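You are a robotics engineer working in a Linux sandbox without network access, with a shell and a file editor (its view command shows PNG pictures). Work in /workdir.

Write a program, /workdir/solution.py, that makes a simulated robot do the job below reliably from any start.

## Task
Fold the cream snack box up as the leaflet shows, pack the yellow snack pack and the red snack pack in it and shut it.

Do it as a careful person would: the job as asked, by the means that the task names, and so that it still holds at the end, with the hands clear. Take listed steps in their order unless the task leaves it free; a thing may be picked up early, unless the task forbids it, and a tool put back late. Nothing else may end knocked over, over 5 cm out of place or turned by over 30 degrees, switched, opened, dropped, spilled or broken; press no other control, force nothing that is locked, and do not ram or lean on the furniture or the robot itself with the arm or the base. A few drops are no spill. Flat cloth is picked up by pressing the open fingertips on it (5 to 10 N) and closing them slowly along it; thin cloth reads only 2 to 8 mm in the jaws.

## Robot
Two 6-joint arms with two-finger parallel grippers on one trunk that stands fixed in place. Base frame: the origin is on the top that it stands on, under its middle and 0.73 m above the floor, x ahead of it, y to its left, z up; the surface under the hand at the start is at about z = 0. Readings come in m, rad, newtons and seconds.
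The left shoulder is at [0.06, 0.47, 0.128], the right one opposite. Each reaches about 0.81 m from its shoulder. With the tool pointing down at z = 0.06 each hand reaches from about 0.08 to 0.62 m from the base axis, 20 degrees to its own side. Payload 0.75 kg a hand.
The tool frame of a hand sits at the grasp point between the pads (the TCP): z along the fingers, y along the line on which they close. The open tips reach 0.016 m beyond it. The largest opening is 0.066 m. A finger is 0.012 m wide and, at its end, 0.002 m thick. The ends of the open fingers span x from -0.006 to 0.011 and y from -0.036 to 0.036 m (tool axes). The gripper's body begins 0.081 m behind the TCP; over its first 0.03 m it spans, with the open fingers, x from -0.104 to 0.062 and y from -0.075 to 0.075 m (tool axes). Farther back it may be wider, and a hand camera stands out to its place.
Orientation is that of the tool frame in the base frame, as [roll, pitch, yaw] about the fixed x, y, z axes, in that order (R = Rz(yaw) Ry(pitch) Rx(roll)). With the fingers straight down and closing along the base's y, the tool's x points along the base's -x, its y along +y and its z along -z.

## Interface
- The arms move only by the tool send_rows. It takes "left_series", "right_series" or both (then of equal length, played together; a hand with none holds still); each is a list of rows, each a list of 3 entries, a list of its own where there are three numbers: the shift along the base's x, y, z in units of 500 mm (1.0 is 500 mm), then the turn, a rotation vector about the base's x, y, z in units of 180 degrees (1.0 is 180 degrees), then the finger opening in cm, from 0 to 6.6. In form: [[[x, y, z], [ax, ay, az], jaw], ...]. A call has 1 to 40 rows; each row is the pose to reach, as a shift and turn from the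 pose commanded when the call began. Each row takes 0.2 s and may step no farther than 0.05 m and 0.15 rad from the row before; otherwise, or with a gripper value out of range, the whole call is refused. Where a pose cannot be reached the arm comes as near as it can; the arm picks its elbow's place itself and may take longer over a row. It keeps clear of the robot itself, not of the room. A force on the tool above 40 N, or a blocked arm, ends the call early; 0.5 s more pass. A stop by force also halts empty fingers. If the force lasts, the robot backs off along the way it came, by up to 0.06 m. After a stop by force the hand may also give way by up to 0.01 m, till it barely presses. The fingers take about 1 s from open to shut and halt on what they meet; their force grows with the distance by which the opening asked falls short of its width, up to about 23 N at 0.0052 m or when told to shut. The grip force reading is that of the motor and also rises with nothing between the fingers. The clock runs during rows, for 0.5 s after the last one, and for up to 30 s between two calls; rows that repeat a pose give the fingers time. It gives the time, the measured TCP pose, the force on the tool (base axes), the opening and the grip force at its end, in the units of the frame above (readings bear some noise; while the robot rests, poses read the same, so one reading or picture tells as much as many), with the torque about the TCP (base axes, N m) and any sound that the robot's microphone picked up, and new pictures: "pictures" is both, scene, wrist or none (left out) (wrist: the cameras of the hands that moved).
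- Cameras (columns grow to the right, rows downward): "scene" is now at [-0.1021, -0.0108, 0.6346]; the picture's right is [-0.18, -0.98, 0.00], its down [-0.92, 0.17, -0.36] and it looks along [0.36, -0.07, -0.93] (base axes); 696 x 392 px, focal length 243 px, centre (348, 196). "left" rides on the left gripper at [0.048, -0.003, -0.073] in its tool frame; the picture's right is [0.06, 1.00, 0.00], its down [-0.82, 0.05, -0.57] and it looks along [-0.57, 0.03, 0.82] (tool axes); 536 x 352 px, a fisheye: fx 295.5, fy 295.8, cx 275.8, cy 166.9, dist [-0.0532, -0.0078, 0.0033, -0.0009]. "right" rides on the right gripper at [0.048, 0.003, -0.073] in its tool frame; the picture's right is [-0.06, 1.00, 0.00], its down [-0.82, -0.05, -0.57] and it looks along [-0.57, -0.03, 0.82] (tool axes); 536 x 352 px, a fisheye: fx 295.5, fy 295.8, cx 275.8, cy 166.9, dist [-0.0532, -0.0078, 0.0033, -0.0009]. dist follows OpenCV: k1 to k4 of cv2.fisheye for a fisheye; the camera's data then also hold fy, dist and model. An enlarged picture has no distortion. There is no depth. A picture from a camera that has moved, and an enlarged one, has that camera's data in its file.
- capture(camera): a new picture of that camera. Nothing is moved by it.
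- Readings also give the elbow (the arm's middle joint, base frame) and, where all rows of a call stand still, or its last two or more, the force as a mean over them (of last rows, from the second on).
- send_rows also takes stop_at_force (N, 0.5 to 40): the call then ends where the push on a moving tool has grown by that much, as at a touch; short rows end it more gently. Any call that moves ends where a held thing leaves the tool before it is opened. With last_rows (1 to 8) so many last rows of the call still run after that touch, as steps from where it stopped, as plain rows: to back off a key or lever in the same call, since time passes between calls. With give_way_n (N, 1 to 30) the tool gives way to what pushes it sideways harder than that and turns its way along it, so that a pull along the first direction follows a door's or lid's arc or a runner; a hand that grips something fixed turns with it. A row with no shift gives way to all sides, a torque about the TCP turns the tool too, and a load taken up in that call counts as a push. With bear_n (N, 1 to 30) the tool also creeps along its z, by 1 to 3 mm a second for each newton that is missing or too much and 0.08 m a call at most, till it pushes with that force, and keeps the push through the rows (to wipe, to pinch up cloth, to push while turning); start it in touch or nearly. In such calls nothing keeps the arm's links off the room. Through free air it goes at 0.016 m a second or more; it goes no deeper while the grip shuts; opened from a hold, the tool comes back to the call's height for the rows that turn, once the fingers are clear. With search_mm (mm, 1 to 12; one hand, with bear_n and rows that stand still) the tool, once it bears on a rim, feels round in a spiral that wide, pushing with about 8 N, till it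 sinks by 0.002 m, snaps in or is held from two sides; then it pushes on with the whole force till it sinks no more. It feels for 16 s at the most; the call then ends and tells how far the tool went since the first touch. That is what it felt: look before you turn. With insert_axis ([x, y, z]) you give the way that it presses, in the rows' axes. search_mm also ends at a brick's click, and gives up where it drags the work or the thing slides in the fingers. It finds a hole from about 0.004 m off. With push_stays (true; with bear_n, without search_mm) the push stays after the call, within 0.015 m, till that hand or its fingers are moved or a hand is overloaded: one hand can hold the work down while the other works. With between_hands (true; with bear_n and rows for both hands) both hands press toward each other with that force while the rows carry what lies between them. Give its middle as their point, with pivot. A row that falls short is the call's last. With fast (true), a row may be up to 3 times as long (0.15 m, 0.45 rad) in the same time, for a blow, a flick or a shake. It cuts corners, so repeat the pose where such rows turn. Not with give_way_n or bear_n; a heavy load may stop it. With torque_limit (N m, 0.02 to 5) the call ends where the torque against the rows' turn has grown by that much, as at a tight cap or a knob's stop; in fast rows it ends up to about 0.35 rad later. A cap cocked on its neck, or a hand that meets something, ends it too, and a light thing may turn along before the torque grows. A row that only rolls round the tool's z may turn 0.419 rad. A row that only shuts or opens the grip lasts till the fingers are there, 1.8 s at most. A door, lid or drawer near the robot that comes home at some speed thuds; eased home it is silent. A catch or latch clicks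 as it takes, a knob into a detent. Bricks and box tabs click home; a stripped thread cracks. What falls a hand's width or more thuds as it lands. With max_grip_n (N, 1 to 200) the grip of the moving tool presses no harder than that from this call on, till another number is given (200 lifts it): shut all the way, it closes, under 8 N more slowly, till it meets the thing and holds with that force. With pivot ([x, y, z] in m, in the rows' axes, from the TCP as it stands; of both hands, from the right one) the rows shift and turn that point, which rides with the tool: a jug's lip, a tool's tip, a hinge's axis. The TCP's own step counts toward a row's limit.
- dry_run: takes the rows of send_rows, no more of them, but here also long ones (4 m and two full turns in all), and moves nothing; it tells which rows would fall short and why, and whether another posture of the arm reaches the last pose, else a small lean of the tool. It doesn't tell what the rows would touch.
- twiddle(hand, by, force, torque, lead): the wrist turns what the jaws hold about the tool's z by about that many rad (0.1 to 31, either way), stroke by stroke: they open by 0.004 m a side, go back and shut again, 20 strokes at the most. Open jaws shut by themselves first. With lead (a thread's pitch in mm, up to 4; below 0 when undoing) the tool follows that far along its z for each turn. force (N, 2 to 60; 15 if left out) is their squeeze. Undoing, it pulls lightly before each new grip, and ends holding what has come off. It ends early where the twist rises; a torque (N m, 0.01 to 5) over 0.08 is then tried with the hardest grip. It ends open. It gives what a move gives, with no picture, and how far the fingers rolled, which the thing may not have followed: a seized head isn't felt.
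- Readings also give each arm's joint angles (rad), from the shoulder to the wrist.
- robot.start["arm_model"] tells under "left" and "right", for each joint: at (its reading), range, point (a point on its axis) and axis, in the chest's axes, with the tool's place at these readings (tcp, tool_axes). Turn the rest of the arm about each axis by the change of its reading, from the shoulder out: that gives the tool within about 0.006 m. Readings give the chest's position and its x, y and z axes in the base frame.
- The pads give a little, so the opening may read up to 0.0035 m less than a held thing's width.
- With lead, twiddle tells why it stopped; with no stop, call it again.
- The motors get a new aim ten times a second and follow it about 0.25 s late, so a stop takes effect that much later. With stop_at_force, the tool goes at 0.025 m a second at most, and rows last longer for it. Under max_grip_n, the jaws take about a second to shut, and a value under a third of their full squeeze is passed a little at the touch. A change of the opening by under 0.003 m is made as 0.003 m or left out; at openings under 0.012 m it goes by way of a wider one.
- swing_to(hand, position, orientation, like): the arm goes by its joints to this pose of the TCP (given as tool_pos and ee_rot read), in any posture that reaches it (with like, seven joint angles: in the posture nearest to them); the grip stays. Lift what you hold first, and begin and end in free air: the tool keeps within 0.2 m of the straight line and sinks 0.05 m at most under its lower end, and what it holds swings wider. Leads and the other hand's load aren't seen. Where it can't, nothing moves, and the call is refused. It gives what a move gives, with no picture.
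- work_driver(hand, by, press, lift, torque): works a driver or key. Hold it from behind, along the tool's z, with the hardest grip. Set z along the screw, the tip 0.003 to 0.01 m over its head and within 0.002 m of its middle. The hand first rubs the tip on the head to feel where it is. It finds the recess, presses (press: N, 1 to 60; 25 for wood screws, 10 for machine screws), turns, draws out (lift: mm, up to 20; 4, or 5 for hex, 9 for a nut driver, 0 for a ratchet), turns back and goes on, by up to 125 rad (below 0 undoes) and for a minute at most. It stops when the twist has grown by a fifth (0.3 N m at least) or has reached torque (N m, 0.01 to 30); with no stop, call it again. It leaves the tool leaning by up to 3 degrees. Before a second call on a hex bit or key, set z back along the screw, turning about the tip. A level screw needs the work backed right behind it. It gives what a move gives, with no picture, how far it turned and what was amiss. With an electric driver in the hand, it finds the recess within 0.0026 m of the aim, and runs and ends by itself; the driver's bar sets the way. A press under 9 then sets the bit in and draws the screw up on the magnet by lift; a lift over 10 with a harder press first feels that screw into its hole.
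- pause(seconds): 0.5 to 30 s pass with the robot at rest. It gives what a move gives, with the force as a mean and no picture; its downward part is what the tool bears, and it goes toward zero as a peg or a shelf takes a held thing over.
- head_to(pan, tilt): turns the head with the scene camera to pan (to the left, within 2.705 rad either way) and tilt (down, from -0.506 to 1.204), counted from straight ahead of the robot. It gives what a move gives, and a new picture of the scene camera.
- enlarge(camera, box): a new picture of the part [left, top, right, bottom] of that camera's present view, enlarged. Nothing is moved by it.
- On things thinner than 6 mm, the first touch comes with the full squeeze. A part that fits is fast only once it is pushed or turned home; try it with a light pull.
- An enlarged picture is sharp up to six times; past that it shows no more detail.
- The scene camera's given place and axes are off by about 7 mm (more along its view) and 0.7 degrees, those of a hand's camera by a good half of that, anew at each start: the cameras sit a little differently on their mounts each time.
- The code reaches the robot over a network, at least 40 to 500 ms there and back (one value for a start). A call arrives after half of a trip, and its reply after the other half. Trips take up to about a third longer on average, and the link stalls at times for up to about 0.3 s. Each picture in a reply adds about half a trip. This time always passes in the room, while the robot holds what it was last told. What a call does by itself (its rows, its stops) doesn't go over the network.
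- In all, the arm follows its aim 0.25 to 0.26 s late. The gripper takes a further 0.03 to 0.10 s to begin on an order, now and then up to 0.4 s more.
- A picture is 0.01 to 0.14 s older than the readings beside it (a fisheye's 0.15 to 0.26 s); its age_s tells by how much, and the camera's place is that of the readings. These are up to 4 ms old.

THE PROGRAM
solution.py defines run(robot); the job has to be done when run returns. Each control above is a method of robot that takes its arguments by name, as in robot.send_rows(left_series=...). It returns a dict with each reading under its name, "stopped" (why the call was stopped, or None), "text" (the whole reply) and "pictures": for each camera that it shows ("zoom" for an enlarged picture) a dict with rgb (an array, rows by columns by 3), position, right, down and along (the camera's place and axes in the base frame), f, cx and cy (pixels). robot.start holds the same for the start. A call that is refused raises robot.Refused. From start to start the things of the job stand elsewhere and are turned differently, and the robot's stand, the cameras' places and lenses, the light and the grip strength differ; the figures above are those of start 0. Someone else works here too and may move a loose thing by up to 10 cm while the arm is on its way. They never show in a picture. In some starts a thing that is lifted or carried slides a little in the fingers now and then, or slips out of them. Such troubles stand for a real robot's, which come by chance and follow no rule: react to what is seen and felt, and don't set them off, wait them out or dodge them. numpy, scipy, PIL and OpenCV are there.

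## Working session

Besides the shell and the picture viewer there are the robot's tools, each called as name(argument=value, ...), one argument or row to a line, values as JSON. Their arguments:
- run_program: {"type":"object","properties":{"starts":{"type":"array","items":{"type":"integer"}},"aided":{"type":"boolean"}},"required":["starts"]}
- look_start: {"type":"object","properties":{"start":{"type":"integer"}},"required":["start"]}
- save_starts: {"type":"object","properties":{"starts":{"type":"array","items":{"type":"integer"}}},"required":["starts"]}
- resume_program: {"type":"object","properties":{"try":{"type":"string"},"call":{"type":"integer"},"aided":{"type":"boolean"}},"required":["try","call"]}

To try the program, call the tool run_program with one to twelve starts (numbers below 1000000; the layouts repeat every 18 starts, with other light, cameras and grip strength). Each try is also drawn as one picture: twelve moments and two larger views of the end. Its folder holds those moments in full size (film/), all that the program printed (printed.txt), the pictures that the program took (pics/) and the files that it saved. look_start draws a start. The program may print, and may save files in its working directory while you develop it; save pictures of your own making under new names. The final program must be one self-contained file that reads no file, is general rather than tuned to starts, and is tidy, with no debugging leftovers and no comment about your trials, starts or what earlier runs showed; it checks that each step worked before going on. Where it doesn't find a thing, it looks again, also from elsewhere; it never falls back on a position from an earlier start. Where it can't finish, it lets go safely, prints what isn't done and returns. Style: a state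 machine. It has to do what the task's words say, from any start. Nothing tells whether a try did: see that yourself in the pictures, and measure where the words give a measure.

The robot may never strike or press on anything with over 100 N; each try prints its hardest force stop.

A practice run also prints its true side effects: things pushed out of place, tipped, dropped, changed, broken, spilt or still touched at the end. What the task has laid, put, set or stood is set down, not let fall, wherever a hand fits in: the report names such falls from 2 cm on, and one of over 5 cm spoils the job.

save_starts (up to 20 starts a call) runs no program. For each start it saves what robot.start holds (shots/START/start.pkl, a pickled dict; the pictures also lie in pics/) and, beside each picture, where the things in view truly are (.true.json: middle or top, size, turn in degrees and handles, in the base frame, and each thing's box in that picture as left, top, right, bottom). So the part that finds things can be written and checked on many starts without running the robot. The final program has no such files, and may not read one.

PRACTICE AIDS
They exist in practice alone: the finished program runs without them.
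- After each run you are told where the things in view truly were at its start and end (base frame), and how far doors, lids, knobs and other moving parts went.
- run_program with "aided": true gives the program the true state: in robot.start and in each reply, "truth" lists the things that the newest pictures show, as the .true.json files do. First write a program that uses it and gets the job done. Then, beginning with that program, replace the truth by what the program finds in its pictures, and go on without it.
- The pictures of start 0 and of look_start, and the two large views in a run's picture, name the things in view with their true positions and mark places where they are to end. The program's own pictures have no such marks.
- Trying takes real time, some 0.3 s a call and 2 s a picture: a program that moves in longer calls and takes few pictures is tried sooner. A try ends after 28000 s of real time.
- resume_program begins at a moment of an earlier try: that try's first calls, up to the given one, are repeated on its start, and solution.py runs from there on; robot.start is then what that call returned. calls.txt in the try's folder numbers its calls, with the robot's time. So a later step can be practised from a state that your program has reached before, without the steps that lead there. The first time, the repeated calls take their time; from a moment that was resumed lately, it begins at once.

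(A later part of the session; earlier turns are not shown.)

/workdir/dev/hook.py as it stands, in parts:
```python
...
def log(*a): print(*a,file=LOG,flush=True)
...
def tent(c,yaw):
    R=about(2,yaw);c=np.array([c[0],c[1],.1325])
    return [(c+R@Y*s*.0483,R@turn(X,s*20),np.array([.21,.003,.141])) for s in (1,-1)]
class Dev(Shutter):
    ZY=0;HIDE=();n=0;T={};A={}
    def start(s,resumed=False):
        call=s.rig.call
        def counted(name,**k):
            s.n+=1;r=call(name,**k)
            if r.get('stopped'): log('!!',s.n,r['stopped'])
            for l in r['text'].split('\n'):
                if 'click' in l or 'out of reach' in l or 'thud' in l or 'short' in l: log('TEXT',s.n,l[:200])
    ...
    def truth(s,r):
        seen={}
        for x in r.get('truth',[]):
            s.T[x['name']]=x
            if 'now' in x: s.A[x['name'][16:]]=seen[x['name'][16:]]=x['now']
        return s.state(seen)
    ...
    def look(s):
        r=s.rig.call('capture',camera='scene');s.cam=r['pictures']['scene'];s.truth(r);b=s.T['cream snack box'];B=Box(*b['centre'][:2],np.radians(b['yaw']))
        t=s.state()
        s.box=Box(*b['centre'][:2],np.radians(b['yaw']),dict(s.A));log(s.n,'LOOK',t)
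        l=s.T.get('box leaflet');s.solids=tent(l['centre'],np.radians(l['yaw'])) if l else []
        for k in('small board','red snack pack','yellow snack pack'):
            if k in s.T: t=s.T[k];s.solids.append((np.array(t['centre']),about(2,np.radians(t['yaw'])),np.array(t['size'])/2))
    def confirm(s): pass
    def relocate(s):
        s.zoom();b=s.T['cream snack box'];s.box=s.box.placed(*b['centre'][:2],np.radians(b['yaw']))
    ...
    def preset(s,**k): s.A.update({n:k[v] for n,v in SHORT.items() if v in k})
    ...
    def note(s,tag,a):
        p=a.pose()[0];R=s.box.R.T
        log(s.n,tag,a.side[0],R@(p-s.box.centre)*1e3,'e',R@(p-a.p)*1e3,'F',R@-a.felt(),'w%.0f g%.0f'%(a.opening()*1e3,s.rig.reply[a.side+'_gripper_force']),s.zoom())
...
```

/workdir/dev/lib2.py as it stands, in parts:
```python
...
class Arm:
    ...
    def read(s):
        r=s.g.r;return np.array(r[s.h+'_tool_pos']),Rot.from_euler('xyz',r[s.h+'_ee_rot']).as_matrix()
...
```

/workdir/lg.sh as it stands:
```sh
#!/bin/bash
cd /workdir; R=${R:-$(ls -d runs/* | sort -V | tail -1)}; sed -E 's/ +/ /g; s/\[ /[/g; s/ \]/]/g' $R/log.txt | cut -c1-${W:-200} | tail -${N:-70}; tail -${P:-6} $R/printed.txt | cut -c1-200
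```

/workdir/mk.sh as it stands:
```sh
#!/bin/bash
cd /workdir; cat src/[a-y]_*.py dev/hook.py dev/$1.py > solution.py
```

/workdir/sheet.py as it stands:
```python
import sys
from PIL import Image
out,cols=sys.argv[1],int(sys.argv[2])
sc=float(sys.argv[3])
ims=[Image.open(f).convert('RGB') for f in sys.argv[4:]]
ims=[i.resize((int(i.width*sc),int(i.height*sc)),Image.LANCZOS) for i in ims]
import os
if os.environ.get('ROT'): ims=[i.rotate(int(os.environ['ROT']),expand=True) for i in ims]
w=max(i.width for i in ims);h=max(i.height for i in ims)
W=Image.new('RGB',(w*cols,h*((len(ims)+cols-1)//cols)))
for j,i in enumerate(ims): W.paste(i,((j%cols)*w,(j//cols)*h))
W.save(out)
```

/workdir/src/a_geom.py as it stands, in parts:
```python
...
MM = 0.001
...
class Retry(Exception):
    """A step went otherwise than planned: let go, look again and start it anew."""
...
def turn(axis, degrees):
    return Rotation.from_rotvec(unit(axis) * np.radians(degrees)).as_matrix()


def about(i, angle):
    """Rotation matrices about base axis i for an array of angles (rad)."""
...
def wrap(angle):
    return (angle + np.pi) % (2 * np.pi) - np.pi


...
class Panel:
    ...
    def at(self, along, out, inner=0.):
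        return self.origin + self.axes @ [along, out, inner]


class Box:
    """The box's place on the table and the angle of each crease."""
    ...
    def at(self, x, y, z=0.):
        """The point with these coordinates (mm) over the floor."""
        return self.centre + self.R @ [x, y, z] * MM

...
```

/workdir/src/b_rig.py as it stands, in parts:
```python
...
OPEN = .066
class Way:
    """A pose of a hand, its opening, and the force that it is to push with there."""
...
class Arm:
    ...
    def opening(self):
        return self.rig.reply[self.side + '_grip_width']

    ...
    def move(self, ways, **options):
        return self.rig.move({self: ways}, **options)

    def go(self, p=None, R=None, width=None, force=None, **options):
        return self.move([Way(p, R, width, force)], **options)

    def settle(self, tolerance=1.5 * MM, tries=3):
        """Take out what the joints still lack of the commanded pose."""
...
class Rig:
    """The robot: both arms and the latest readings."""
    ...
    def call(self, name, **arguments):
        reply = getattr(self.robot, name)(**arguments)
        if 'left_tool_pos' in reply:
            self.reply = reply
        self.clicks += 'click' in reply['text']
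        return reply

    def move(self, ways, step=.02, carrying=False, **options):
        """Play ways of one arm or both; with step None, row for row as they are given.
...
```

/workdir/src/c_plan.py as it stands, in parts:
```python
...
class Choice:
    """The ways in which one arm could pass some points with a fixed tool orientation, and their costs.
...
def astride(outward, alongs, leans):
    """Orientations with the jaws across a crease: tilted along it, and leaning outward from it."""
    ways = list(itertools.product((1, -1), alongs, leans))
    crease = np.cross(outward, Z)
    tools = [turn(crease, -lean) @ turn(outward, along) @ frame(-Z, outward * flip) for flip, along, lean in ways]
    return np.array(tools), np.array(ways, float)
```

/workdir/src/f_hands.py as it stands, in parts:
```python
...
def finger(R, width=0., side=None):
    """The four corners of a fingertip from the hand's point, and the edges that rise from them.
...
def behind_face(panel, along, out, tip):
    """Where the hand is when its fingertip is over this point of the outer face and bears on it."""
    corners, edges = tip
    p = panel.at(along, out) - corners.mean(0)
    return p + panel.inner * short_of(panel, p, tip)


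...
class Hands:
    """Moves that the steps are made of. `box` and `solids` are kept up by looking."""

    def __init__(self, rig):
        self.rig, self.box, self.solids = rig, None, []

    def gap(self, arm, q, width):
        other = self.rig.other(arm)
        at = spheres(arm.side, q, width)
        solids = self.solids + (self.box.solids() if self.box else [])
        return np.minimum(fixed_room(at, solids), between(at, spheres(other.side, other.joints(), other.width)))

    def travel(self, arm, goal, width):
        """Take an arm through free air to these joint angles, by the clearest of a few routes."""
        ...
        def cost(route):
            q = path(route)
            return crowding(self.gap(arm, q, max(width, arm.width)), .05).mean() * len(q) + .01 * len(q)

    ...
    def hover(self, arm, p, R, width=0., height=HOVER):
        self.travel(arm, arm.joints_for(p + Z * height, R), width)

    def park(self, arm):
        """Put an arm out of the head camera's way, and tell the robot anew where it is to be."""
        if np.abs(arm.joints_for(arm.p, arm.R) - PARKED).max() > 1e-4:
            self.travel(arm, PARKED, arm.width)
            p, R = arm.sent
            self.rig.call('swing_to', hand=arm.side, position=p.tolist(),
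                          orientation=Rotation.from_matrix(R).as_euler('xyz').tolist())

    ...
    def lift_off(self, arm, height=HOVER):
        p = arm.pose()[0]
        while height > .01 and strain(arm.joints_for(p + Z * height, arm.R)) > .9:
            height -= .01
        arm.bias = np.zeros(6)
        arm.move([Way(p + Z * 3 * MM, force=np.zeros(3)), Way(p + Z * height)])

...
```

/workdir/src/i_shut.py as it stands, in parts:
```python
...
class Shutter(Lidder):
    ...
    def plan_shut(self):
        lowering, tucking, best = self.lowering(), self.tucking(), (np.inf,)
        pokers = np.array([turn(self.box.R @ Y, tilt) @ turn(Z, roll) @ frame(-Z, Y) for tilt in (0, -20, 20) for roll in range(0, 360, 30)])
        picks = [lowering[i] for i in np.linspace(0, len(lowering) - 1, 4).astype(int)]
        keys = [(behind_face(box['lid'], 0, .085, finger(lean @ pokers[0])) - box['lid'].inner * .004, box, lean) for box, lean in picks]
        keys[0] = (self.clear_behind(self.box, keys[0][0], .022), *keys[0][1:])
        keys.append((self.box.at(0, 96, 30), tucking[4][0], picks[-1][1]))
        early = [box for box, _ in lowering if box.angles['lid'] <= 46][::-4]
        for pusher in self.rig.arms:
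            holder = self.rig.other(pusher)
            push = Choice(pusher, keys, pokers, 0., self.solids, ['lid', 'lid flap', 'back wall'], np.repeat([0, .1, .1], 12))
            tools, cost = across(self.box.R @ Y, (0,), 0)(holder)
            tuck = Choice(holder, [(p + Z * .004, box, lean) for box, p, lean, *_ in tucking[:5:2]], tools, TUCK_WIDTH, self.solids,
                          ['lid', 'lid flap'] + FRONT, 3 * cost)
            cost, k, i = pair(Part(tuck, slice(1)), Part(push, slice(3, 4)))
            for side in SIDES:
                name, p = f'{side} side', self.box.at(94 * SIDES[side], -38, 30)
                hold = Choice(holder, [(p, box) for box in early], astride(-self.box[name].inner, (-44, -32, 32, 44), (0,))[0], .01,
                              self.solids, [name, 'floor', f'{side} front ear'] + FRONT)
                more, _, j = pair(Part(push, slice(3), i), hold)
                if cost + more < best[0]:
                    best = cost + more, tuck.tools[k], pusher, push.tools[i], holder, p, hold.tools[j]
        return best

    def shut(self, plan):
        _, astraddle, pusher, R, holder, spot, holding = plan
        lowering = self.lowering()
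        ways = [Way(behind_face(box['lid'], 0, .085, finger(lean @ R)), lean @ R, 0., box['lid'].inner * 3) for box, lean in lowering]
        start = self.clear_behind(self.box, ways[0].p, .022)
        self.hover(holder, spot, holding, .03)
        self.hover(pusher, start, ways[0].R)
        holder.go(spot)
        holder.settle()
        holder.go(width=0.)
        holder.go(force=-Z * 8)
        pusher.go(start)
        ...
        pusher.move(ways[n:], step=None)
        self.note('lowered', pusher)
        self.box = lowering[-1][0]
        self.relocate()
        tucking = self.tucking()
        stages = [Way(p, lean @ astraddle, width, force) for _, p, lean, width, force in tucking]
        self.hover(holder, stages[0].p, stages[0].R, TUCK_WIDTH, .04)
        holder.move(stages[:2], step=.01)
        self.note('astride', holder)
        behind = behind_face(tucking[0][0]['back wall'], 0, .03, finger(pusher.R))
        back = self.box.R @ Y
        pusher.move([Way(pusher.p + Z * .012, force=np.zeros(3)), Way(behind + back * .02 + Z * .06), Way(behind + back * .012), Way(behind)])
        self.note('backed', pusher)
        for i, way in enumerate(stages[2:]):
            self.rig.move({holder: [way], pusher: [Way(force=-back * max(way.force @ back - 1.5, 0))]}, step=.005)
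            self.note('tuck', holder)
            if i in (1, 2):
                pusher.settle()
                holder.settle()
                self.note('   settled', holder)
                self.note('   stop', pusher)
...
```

```bash
cd /workdir; python3 - <<'E'
import re
p='src/f_hands.py';s=open(p).read()
s=s.replace('''    """Moves that the steps are made of. `box` and `solids` are kept up by looking."""

    def __init__(self, rig):
        self.rig, self.box, self.solids = rig, None, []
''','''    """Moves that the steps are made of. The box and the solids of the other things are kept up by looking."""

    def __init__(self, rig):
        self.rig, self.box, self.things = rig, None, {}

    def but(self, *names):
        return [solid for name, solids in self.things.items() if name not in names for solid in solids]

    @property
    def solids(self):
        return self.but()
''')
open(p,'w').write(s)
p='dev/hook.py';s=open(p).read()
a=s.index("        l=s.T.get('box leaflet')");b=s.index("    def confirm")
s=s[:a]+'''        l=s.T.get('box leaflet');s.things={'leaflet':tent(l['centre'],np.radians(l['yaw']))} if l else {}
        for k,n in(('small board','board'),('red snack pack','red'),('yellow snack pack','yellow')):
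            if k in s.T:
                t=s.T[k];s.things[n]=[(np.array(t['centre']),about(2,np.radians(t['yaw'])),np.array(t['size'])/2)]
                if n!='board' and np.linalg.norm(t['centre']-s.box.centre)<.12: log('   ',n,s.box.R.T@(t['centre']-s.box.centre)*1e3,t['yaw']-b['yaw'],t['tilt'])
'''+s[b:]
s=s.replace('class Dev(Shutter)','class Dev(Packer)')
open(p,'w').write(s)
E
cat > src/j_pack.py <<'E'


# ---------------------------------------------------------------- packing

PACK = np.array([54, 122, 22]) * MM
CARRY_HEIGHT = .083


class Packer(Shutter):
    def plan_pack(self, name, x):
        """Plan to take a pack by its width and lay it lengthwise in the box, x mm from the middle."""
        (centre, axes, _), best = self.things[name][0], (np.inf,)
        grip, goal = centre - Z * 2 * MM, self.box.at(x, 12, 12)
        least = np.degrees(wrap(2 * (self.box.yaw - np.arctan2(axes[1, 0], axes[0, 0]))) / 2)
        tools, ways = astride(axes[:, 0], (-32, -18, 0, 18, 32), (0,))
        for arm, angle in itertools.product(self.rig.arms, (least, least - 180, least + 180)):
            keys = [(grip, self.box, np.eye(3))] + [((grip + (goal - grip) * t) * [1, 1, 0] + Z * CARRY_HEIGHT, self.box, turn(Z, angle * t))
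                                                    for t in np.linspace(0, 1, 5)] + [(goal, self.box, turn(Z, angle))]
            choice = Choice(arm, keys, tools, PACK[0], self.but('board', 'red', 'yellow'), ['floor', 'left side', 'right side'],
                            .4 * (ways[:, 1] / 32) ** 2 + abs(angle) / 900, keep=1)
            if choice.cost[0] < best[0]:
                best = choice.cost[0], arm, [Way(p, rotation @ choice.tools[0]) for p, _, rotation in keys]
        return best

    def pack(self, plan):
        _, arm, (grip, *carried, laid) = plan
        self.hover(arm, grip.p, grip.R, OPEN)
        self.confirm()
        arm.go(grip.p + Z * .025)
        arm.settle(MM)
        arm.go(grip.p)
        self.note('around', arm)
        arm.go(width=0., max_grip_n=14)
        self.note('gripped', arm)
        if abs(arm.opening() - PACK[0]) > 6 * MM:
            raise Retry('the pack is not between the fingers')
        arm.bias = np.zeros(6)
        arm.move(carried, step=.03, carrying=True)
        arm.settle()
        self.note('over', arm)
        arm.move([Way(laid.p + Z * 8 * MM), Way(laid.p, force=-Z * 3)], carrying=True)
        self.note('laid', arm)
        arm.go(width=.062, force=np.zeros(3), max_grip_n=200)
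        self.lift_off(arm)
        self.park(arm)
E
cat > dev/e39.py <<'E'
def run(robot):
    f=Dev(Rig(robot));f.preset(LS=90,RS=90,LF=90,RF=90,LB=88,RB=86,F=90,T=80,I=99,B=26,L=21,RW=102,LW=94,P=66);f.start(True)
    f.HIDE='LF RF F T I LS RS LW RW'.split();f.ZY=20
    for n,x in (('yellow',36),('red',-36)):
        f.truth(f.rig.call('head_to',pan=.6,tilt=1.2));f.look();f.rig.call('head_to',pan=0,tilt=1.2);f.look()
        p=f.plan_pack(n,x);log('plan',p[0],p[1].side,p[2][0].R[:,0]*10,p[2][0].R[:,2]*10);f.pack(p);f.look()
E
./mk.sh e39
```

```text
(no output)
```

resume_program(
  try="067_start6",
  call=798,
  aided=true,
)

```text
start 6: the program ran to its end; ended at 1484 s after 51 calls; force stops 0; side effects: none; picture: runs/072_start6/film.png
truly, at the start (base frame, m): cream snack box middle [0.135, -0.14, 0.002], turned -180.0 degrees; yellow snack pack middle [0.164, 0.227, 0.02], turned -94.0 degrees; cream snack box inside top [0.135, -0.142, 0.003], turned -180.0 degrees; red snack pack middle [0.16, 0.133, 0.02], turned -90.0 degrees; box leaflet middle [0.461, -0.215, 0.133], turned -86.0 degrees; cream snack box left side middle [0.255, -0.139, 0.002], turned to 0.0 degrees (shut 90.0, open 0.0); cream snack box left back ear middle [0.255, -0.251, 0.002], turned to 0.0 degrees (shut 90.0, open 0.0); cream snack box left front ear middle [0.254, -0.027, 0.002], turned to -0.0 degrees (shut 90.0, open 0.0); small board middle [0.162, 0.18, 0.005], turned -92.0 degrees; cream snack box back wall middle [0.135, -0.252, 0.002], turned to -0.0 degrees (shut 90.0, open 0.0); cream snack box front wall middle [0.135, -0.028, 0.002], turned to -0.0 degrees (shut 90.0, open 0.0); cream snack box inner wall middle [0.134, 0.03, 0.002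], turned to -0.0 degrees (shut 90.0, open 0.0); cream snack box left lid wing middle [0.245, -0.362, 0.002], turned to 0.0 degrees (shut 90.0, open 0.0); cream snack box wall top middle [0.135, 0.001, 0.002], turned to -0.0 degrees (shut 90.0, open 0.0); cream snack box lid middle [0.136, -0.359, 0.002], turned to 0.0 degrees (shut 90.0, open 0.0); cream snack box right side middle [0.015, -0.14, 0.002], turned to 0.0 degrees (shut 90.0, open 0.0)
truly, at the end (base frame, m): cream snack box middle [0.209, -0.061, 0.002], turned -170.0 degrees; yellow snack pack middle [0.176, -0.074, 0.014], turned -171.0 degrees; cream snack box inside top [0.209, -0.063, 0.003], turned -170.0 degrees; red snack pack middle [0.248, -0.061, 0.014], turned -170.0 degrees; cream snack box lid flap middle [0.25, -0.294, 0.162], turned to 65.7 degrees (shut 90.0, open 0.0); cream snack box left lid wing middle [0.327, -0.219, 0.099], turned to 93.7 degrees (shut 90.0, open 0.0); cream snack box lid middle [0.242, -0.247, 0.083], turned to 20.6 degrees (shut 90.0, open 0.0); box leaflet middle [0.461, -0.215, 0.133], turned -86.0 degrees; cream snack box right lid wing middle [0.156, -0.25, 0.099], turned to 101.6 degrees (shut 90.0, open 0.0)
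truly, parts that move: cream snack box left side turns from 90 (shut) to 0 (open) degrees: 0 at the start, 0 to 89.4 on the way, 89.4 at the end; cream snack box left back ear turns from 90 (shut) to 0 (open) degrees: 0 at the start, 0 to 88.3 on the way, 88.2 at the end; cream snack box left front ear turns from 90 (shut) to 0 (open) degrees: -0 at the start, -0 to 89.6 on the way, 89.6 at the end; cream snack box back wall turns from 90 (shut) to 0 (open) degrees: -0 at the start, -0 to 26.1 on the way, 26.1 at the end; cream snack box front wall turns from 90 (shut) to 0 (open) degrees: -0 at the start, -0 to 89.5 on the way, 89.5 at the end; cream snack box inner wall turns from 90 (shut) to 0 (open) degrees: -0 at the start, -0 to 99.7 on the way, 99.7 at the end; cream snack box left lid wing turns from 90 (shut) to 0 (open) degrees: 0 at the start, 0 to 93.7 on the way, 93.7 at the end; cream snack box wall top turns from 90 (shut) to 0 (open) degrees: -0 at the start, -0 to 79.4 on the way, 79.4 at the end
```

```bash
cd /workdir; ./lg.sh
```

```text
1 LOOK LS90 RS90 LF90 RF90 LB88 RB86 F90 T80 I99 B26 L21 P66 LW94 RW102 @209,-61,2 -170/0
6 LOOK LS90 RS90 LF90 RF90 LB88 RB86 F90 T80 I99 B26 L21 P66 LW94 RW102 @209,-61,2 -170/0
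8 LOOK LB88 RB86 B26 L21 P66 @209,-61,2 -170/0
10 LOOK LB88 RB86 B26 L21 P66 @209,-61,2 -170/0
plan 0.18644816676578074 left [-10. 0.7 0.] [0. 0. -10.]
16 around l [-5. -291.7 19.1] e [0.7 -0.2 1.1] F [-0.1 -1. -1.3] w66 g0 L21 P66 @209,-61,2 -170/0
18 gripped l [-4.7 -291.9 17.6] e [0.9 -0.5 -0.4] F [0.1 -0.7 -4.7] w53 g13 L21 P66 @209,-61,2 -170/0
21 over l [34.9 12.7 82.8] e [-1.1 0.7 -0.2] F [0.4 4.6 1.4] w53 g13 LB88 RB86 B26 L21 @209,-61,2 -170/0
23 laid l [36.2 10.5 11.5] e [0.2 -1.5 -0.5] F [0.1 -0.5 -10.] w53 g13 LB88 RB86 B26 L21 @209,-61,2 -170/0
30 LOOK LB88 RB86 B26 L21 P66 @209,-61,2 -170/0
 yellow [34.8 7.1 14.] -1.0 0
32 LOOK LB88 RB86 B26 L21 P66 @209,-61,2 -170/0
 yellow [34.8 7.1 14.] -1.0 0
34 LOOK LB88 RB86 B26 L21 P66 @209,-61,2 -170/0
 yellow [34.8 7.1 14.] -1.0 0
plan 0.2154513888888889 left [-9.5 -0. -3.1] [3.1 0. -9.5]
38 around l [15. -198.4 19.5] e [0.5 1.2 1.5] F [0.4 0.5 -1.7] w66 g0 LB88 RB86 B26 P66 @209,-61,2 -170/0
40 gripped l [14.4 -199.5 18.6] e [-0.2 0.1 0.6] F [0.2 -0.6 -3.2] w53 g12 LB88 RB86 B26 P66 @209,-61,2 -170/0
42 over l [-35.4 10.8 82.5] e [0.6 -1.2 -0.5] F [-1. 3.9 0.8] w53 g12 LB88 RB86 B26 L21 @209,-61,2 -170/0
44 laid l [-36.2 10. 11.3] e [-0.2 -2. -0.7] F [0.3 1.1 -5.7] w53 g12 LB88 RB86 B26 L21 @209,-61,2 -170/0
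51 LOOK LB88 RB86 B26 L21 P66 @209,-61,2 -170/0
 red [-38.4 6.8 14.] 0.0 0
 yellow [34.8 7.1 14.] -1.0 0
```

```bash
cd /workdir; python3 - <<'E'
p='src/i_shut.py';s=open(p).read()
s=s.replace("astride(-self.box[name].inner, (-44, -32, 32, 44), (0,))[0], .01,","[R for R in astride(-self.box[name].inner, (-44, -32, 32, 44), (0,))[0] if R[2, 0] > 0], .01,")
s=s.replace("ways = [Way(behind_face(box['lid'], 0, .085, finger(lean @ R)), lean @ R, 0., box['lid'].inner * 3) for box, lean in lowering]",
"along = (spot - self.box.centre) @ self.box['lid'].along * .4\n        ways = [Way(behind_face(box['lid'], along, .085, finger(lean @ R)), lean @ R, 0., box['lid'].inner * 3) for box, lean in lowering]")
s=s.replace("""        self.note('astride', holder)
""","""        self.note('astride', holder)
        self.relocate()
        tucking = self.tucking()
        stages = [Way(p, lean @ astraddle, width, force) for _, p, lean, width, force in tucking]
""")
s=s.replace("Way(behind + back * .02 + Z * .06), Way(behind + back * .012)","Way(behind + back * .025 + Z * .06), Way(behind + back * .02)")
open(p,'w').write(s)
E
sed -i 's/^    f.HIDE=.*/    f.HIDE="LF RF F T I LS RS LW RW LB RB".split();f.ZY=20;f.things={k:v for k,v in f.things.items() if k not in ("red","yellow")}/' dev/e38.py; ./mk.sh e38
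```

```text
(no output)
```

resume_program(
  try="072_start6",
  call=849,
  aided=true,
)

```text
start 6: the program ran to its end; ended at 1612 s after 79 calls; force stops 0; side effects: none; picture: runs/073_start6/film.png
truly, at the start (base frame, m): cream snack box middle [0.135, -0.14, 0.002], turned -180.0 degrees; yellow snack pack middle [0.164, 0.227, 0.02], turned -94.0 degrees; cream snack box inside top [0.135, -0.142, 0.003], turned -180.0 degrees; red snack pack middle [0.16, 0.133, 0.02], turned -90.0 degrees; box leaflet middle [0.461, -0.215, 0.133], turned -86.0 degrees; cream snack box left side middle [0.255, -0.139, 0.002], turned to 0.0 degrees (shut 90.0, open 0.0); cream snack box left back ear middle [0.255, -0.251, 0.002], turned to 0.0 degrees (shut 90.0, open 0.0); cream snack box left front ear middle [0.254, -0.027, 0.002], turned to -0.0 degrees (shut 90.0, open 0.0); small board middle [0.162, 0.18, 0.005], turned -92.0 degrees; cream snack box back wall middle [0.135, -0.252, 0.002], turned to -0.0 degrees (shut 90.0, open 0.0); cream snack box front wall middle [0.135, -0.028, 0.002], turned to -0.0 degrees (shut 90.0, open 0.0); cream snack box inner wall middle [0.134, 0.03, 0.002], turned to -0.0 degrees (shut 90.0, open 0.0); cream snack box left lid wing middle [0.245, -0.362, 0.002], turned to 0.0 degrees (shut 90.0, open 0.0); cream snack box wall top middle [0.135, 0.001, 0.002], turned to -0.0 degrees (shut 90.0, open 0.0); cream snack box lid middle [0.136, -0.359, 0.002], turned to 0.0 degrees (shut 90.0, open 0.0); cream snack box right side middle [0.015, -0.14, 0.002], turned to 0.0 degrees (shut 90.0, open 0.0)
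truly, at the end (base frame, m): cream snack box middle [0.202, -0.037, 0.002], turned -170.0 degrees; yellow snack pack middle [0.168, -0.049, 0.014], turned -172.0 degrees; cream snack box inside top [0.202, -0.039, 0.003], turned -170.0 degrees; red snack pack middle [0.24, -0.039, 0.014], turned -171.0 degrees; box leaflet middle [0.461, -0.215, 0.133], turned -86.0 degrees
truly, parts that move: cream snack box left side turns from 90 (shut) to 0 (open) degrees: 0 at the start, 0 to 91.3 on the way, 90.6 at the end; cream snack box left back ear turns from 90 (shut) to 0 (open) degrees: 0 at the start, 0 to 90 on the way, 89.5 at the end; cream snack box left front ear turns from 90 (shut) to 0 (open) degrees: -0 at the start, -0 to 89.6 on the way, 89.6 at the end; cream snack box back wall turns from 90 (shut) to 0 (open) degrees: -0 at the start, -0 to 90.5 on the way, 87.7 at the end; cream snack box front wall turns from 90 (shut) to 0 (open) degrees: -0 at the start, -0 to 89.6 on the way, 89.5 at the end; cream snack box inner wall turns from 90 (shut) to 0 (open) degrees: -0 at the start, -0 to 99.7 on the way, 98.9 at the end; cream snack box left lid wing turns from 90 (shut) to 0 (open) degrees: 0 at the start, 0 to 93.7 on the way, 93.6 at the end; cream snack box wall top turns from 90 (shut) to 0 (open) degrees: -0 at the start, -0 to 80.2 on the way, 80.2 at the end
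```

```bash
cd /workdir; ./lg.sh
```

```text
1 LOOK LS90 RS90 LF90 RF90 LB88 RB86 F90 T80 I99 B26 L21 P66 LW94 RW102 @209,-61,2 -170/0
 red [-37.2 7.6 14.] 0.0 0
 yellow [34.9 8.1 14.] 0.0 0
6 LOOK LS90 RS90 LF90 RF90 LB88 RB86 F90 T80 I99 B26 L21 P66 LW94 RW102 @209,-61,2 -170/0
 red [-37.2 7.6 14.] 0.0 0
 yellow [34.9 8.1 14.] 0.0 0
PLAN 4.55 [0. 0. -10.] right z [0. 0. -10.] x [6.4 7.7 0.] hold [-94. -38. 30.] z [-0. 6.9 -7.2]
18 lower r [-38.4 160.5 114.4] e [-0.8 0. 0.9] F [-0.2 -0.6 1.9] w0 g17 B43 L22 P66 @204,-56,2 -173/0
20 lower r [-37.9 103.1 134.6] e [-0.3 -0.3 1.4] F [-1.1 -0.9 0.2] w0 g18 B65 L28 P66 @204,-56,2 -173/0
22 lower r [-38.1 59.7 129.8] e [-0.5 1. 1.1] F [-1.8 -2.4 0.1] w0 g18 B80 L32 P66 @204,-56,2 -173/0
24 lower r [-39.1 27.9 113.3] e [-1.5 1.1 0.4] F [-1.1 -2.1 -0.5] w0 g18 B90 L42 P66 @204,-55,2 -173/0
26 let go r [-38.5 26.5 113.2] e [-0.9 -0.3 0.3] F [-2.2 -2.1 0.4] w0 g18 B90 L39 P66 @202,-48,2 -170/0
28 lowered r [-38.3 17.3 102.8] e [-0.7 -0. 1.] F [-1.8 -1.6 -1.] w0 g18 B90 L48 P66 @202,-48,2 -170/0
34 astride l [0.9 -55.6 118.7] e [0.9 1. 2.2] F [-0.1 -2.8 -0.5] w43 g0 B90 L60 P67 @202,-48,2 -170/0
37 backed r [-1.6 93.2 32.4] e [-1.6 0.6 0.9] F [-2.6 -1.3 -1.4] w0 g18 B90 L60 P67 @202,-48,2 -170/0
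39 tuck l [1. -57. 98.2] e [1. 0.6 0.] F [-1.4 -1.7 -1.4] w43 g0 B88 L70 P74 @202,-49,2 -170/0
41 tuck l [0.5 -47.7 91.6] e [0.5 2.6 1.5] F [-0.1 2.8 -2.1] w44 g1 B89 L70 P100 @203,-49,2 -170/0
44 settled l [-0.3 -50.4 90.] e [-0.3 -0.1 -0.2] F [-0.8 0.6 -0.3] w43 g2 B89 L70 P96 @203,-48,2 -170/0
45 stop r [1.8 91.1 31.7] e [1.8 -1.5 0.2] F [2.5 -0. 1.8] w0 g18 B89 L70 P96 @203,-48,2 -170/0
47 tuck l [0.4 -53. 65.1] e [0.4 2. 1.8] F [0.8 -1.5 -0.6] w42 g1 B88 L82 P99 @203,-48,2 -170/0
51 settled l [0.3 -55. 63.5] e [0.3 0. 0.2] F [0. -2.6 0.3] w42 g0 B87 L84 P92 @203,-49,2 -170/0
52 stop r [-0. 92.6 31.2] e [-0. 0. -0.3] F [0.7 0.7 0.9] w0 g18 B87 L84 P92 @203,-49,2 -170/0
54 tuck l [-2.2 -74.6 64.9] e [-2.2 -3.7 -1.2] F [0. 2.3 -0.6] w64 g1 B87 L84 P92 @202,-37,2 -170/0
56 tuck l [-1.4 -77.7 42.7] e [-1.4 -5.4 -5.8] F [0. -1. -2.9] w64 g1 B88 L94 P86 @202,-37,2 -170/0
58 unbacked l [-1.4 -77.6 42.6] e [-1.4 -5.3 -5.9] F [-0.7 -1.3 -3.9] w64 g0 B88 L94 P86 @202,-37,2 -170/0
left B88 L94 P85 @202,-37,2 -170/0
68 LOOK B88 L94 P85 @202,-37,2 -170/0
 red [-37.1 8.6 14.] -1.0 0
 yellow [35.6 5.9 14.] -2.0 0
71 pressed l [1. -60.5 49.7] e [1. -2.5 -4.3] F [-0.4 -1.1 -1.3] w0 g18 B88 L94 P85 @202,-37,2 -170/0
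77 LOOK B88 L94 P85 @202,-37,2 -170/0
 red [-37.1 8.6 14.] -1.0 0
 yellow [35.6 5.9 14.] -2.0 0
79 LOOK B88 L94 P85 @202,-37,2 -170/0
 red [-37.1 8.6 14.] -1.0 0
 yellow [35.6 5.9 14.] -2.0 0
```

View /workdir/runs/073_start6/film.png

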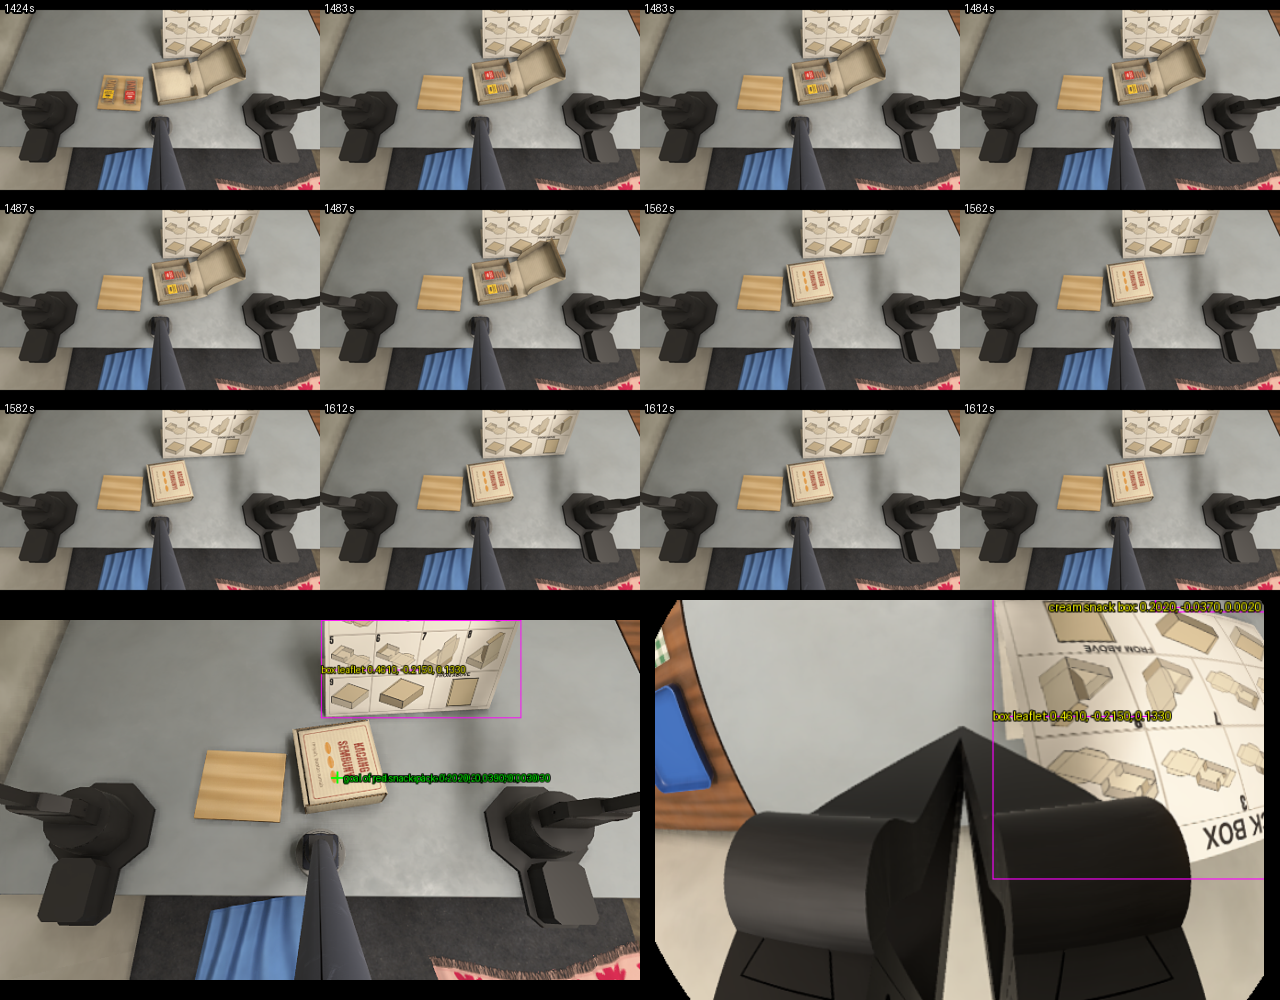

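```bash
cd /workdir; mkdir -p old; cp -r src old/src_ctx5; python3 sheet.py pics/a.png 4 .55 $(for n in 0 1 2 3 4 5 7 8 9 10 12 13 14 15 16 17; do echo shots/$n/pics/000_scene.png; done); python3 -c "
import json,cv2
print(cv2.imread('runs/073_start6/pics/'+sorted(f for f in __import__('os').listdir('runs/073_start6/pics') if f.endswith('zoom.png'))[0]).shape)
print(open('shots/5/pics/000_scene.json').read()[:600])"
```

```text
(392, 696, 3)
{"position": [-0.1013, -0.0053, 0.6346], "right": [-0.0899, -0.996, 0.0], "down": [-0.9283, 0.0838, -0.3624], "along": [0.3609, -0.0326, -0.932], "f": 314.3, "cx": 348.0, "cy": 196.0, "age_s": 0.017}
```

View /workdir/pics/a.png

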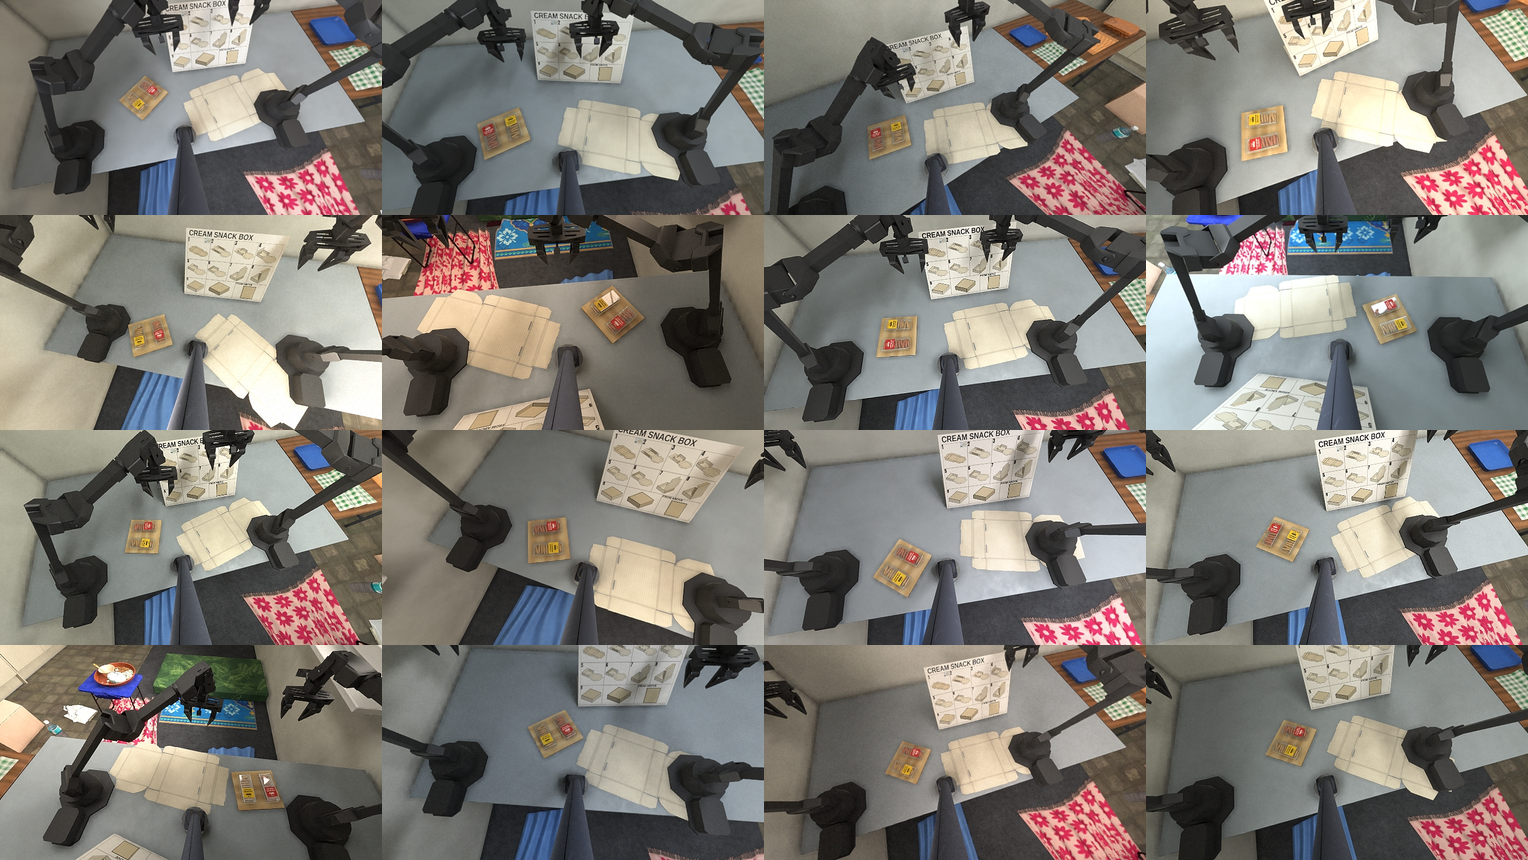

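```bash
cd /workdir; cat > dev/e40.py <<'E'
import pickle
def run(robot):
    f=Dev(Rig(robot));f.truth(robot.start);D={}
    for a in f.rig.arms: f.park(a)
    r=f.rig.call('head_to',pan=0,tilt=1.2);f.truth(r);c=r['pictures']['scene'];D['scene']=c
    def z(p,m):
        d=p-np.array(c['position']);u=np.array([c['cx'],c['cy']])+c['f']*np.array([d@c['right'],d@c['down']])/(d@c['along'])
        h=np.array([1,.563])*m*c['f']/(d@c['along']);u=np.clip(u,h,[696,392]-h)
        r=f.rig.call('enlarge',camera='scene',box=[int(v) for v in (*(u-h),*(u+h))]);f.truth(r);return r['pictures']['zoom']
    D['packs']=z((np.array(f.T['red snack pack']['centre'])+f.T['yellow snack pack']['centre'])/2,.2)
    b=f.T['cream snack box'];D['box']=z(Box(*b['centre'][:2],np.radians(b['yaw'])).at(0,70),.36)
    D['T']=f.T;D['reply']={k:v for k,v in f.rig.reply.items() if k!='pictures'};pickle.dump(D,open('data.pkl','wb'))
E
./mk.sh e40
```

```text
(no output)
```

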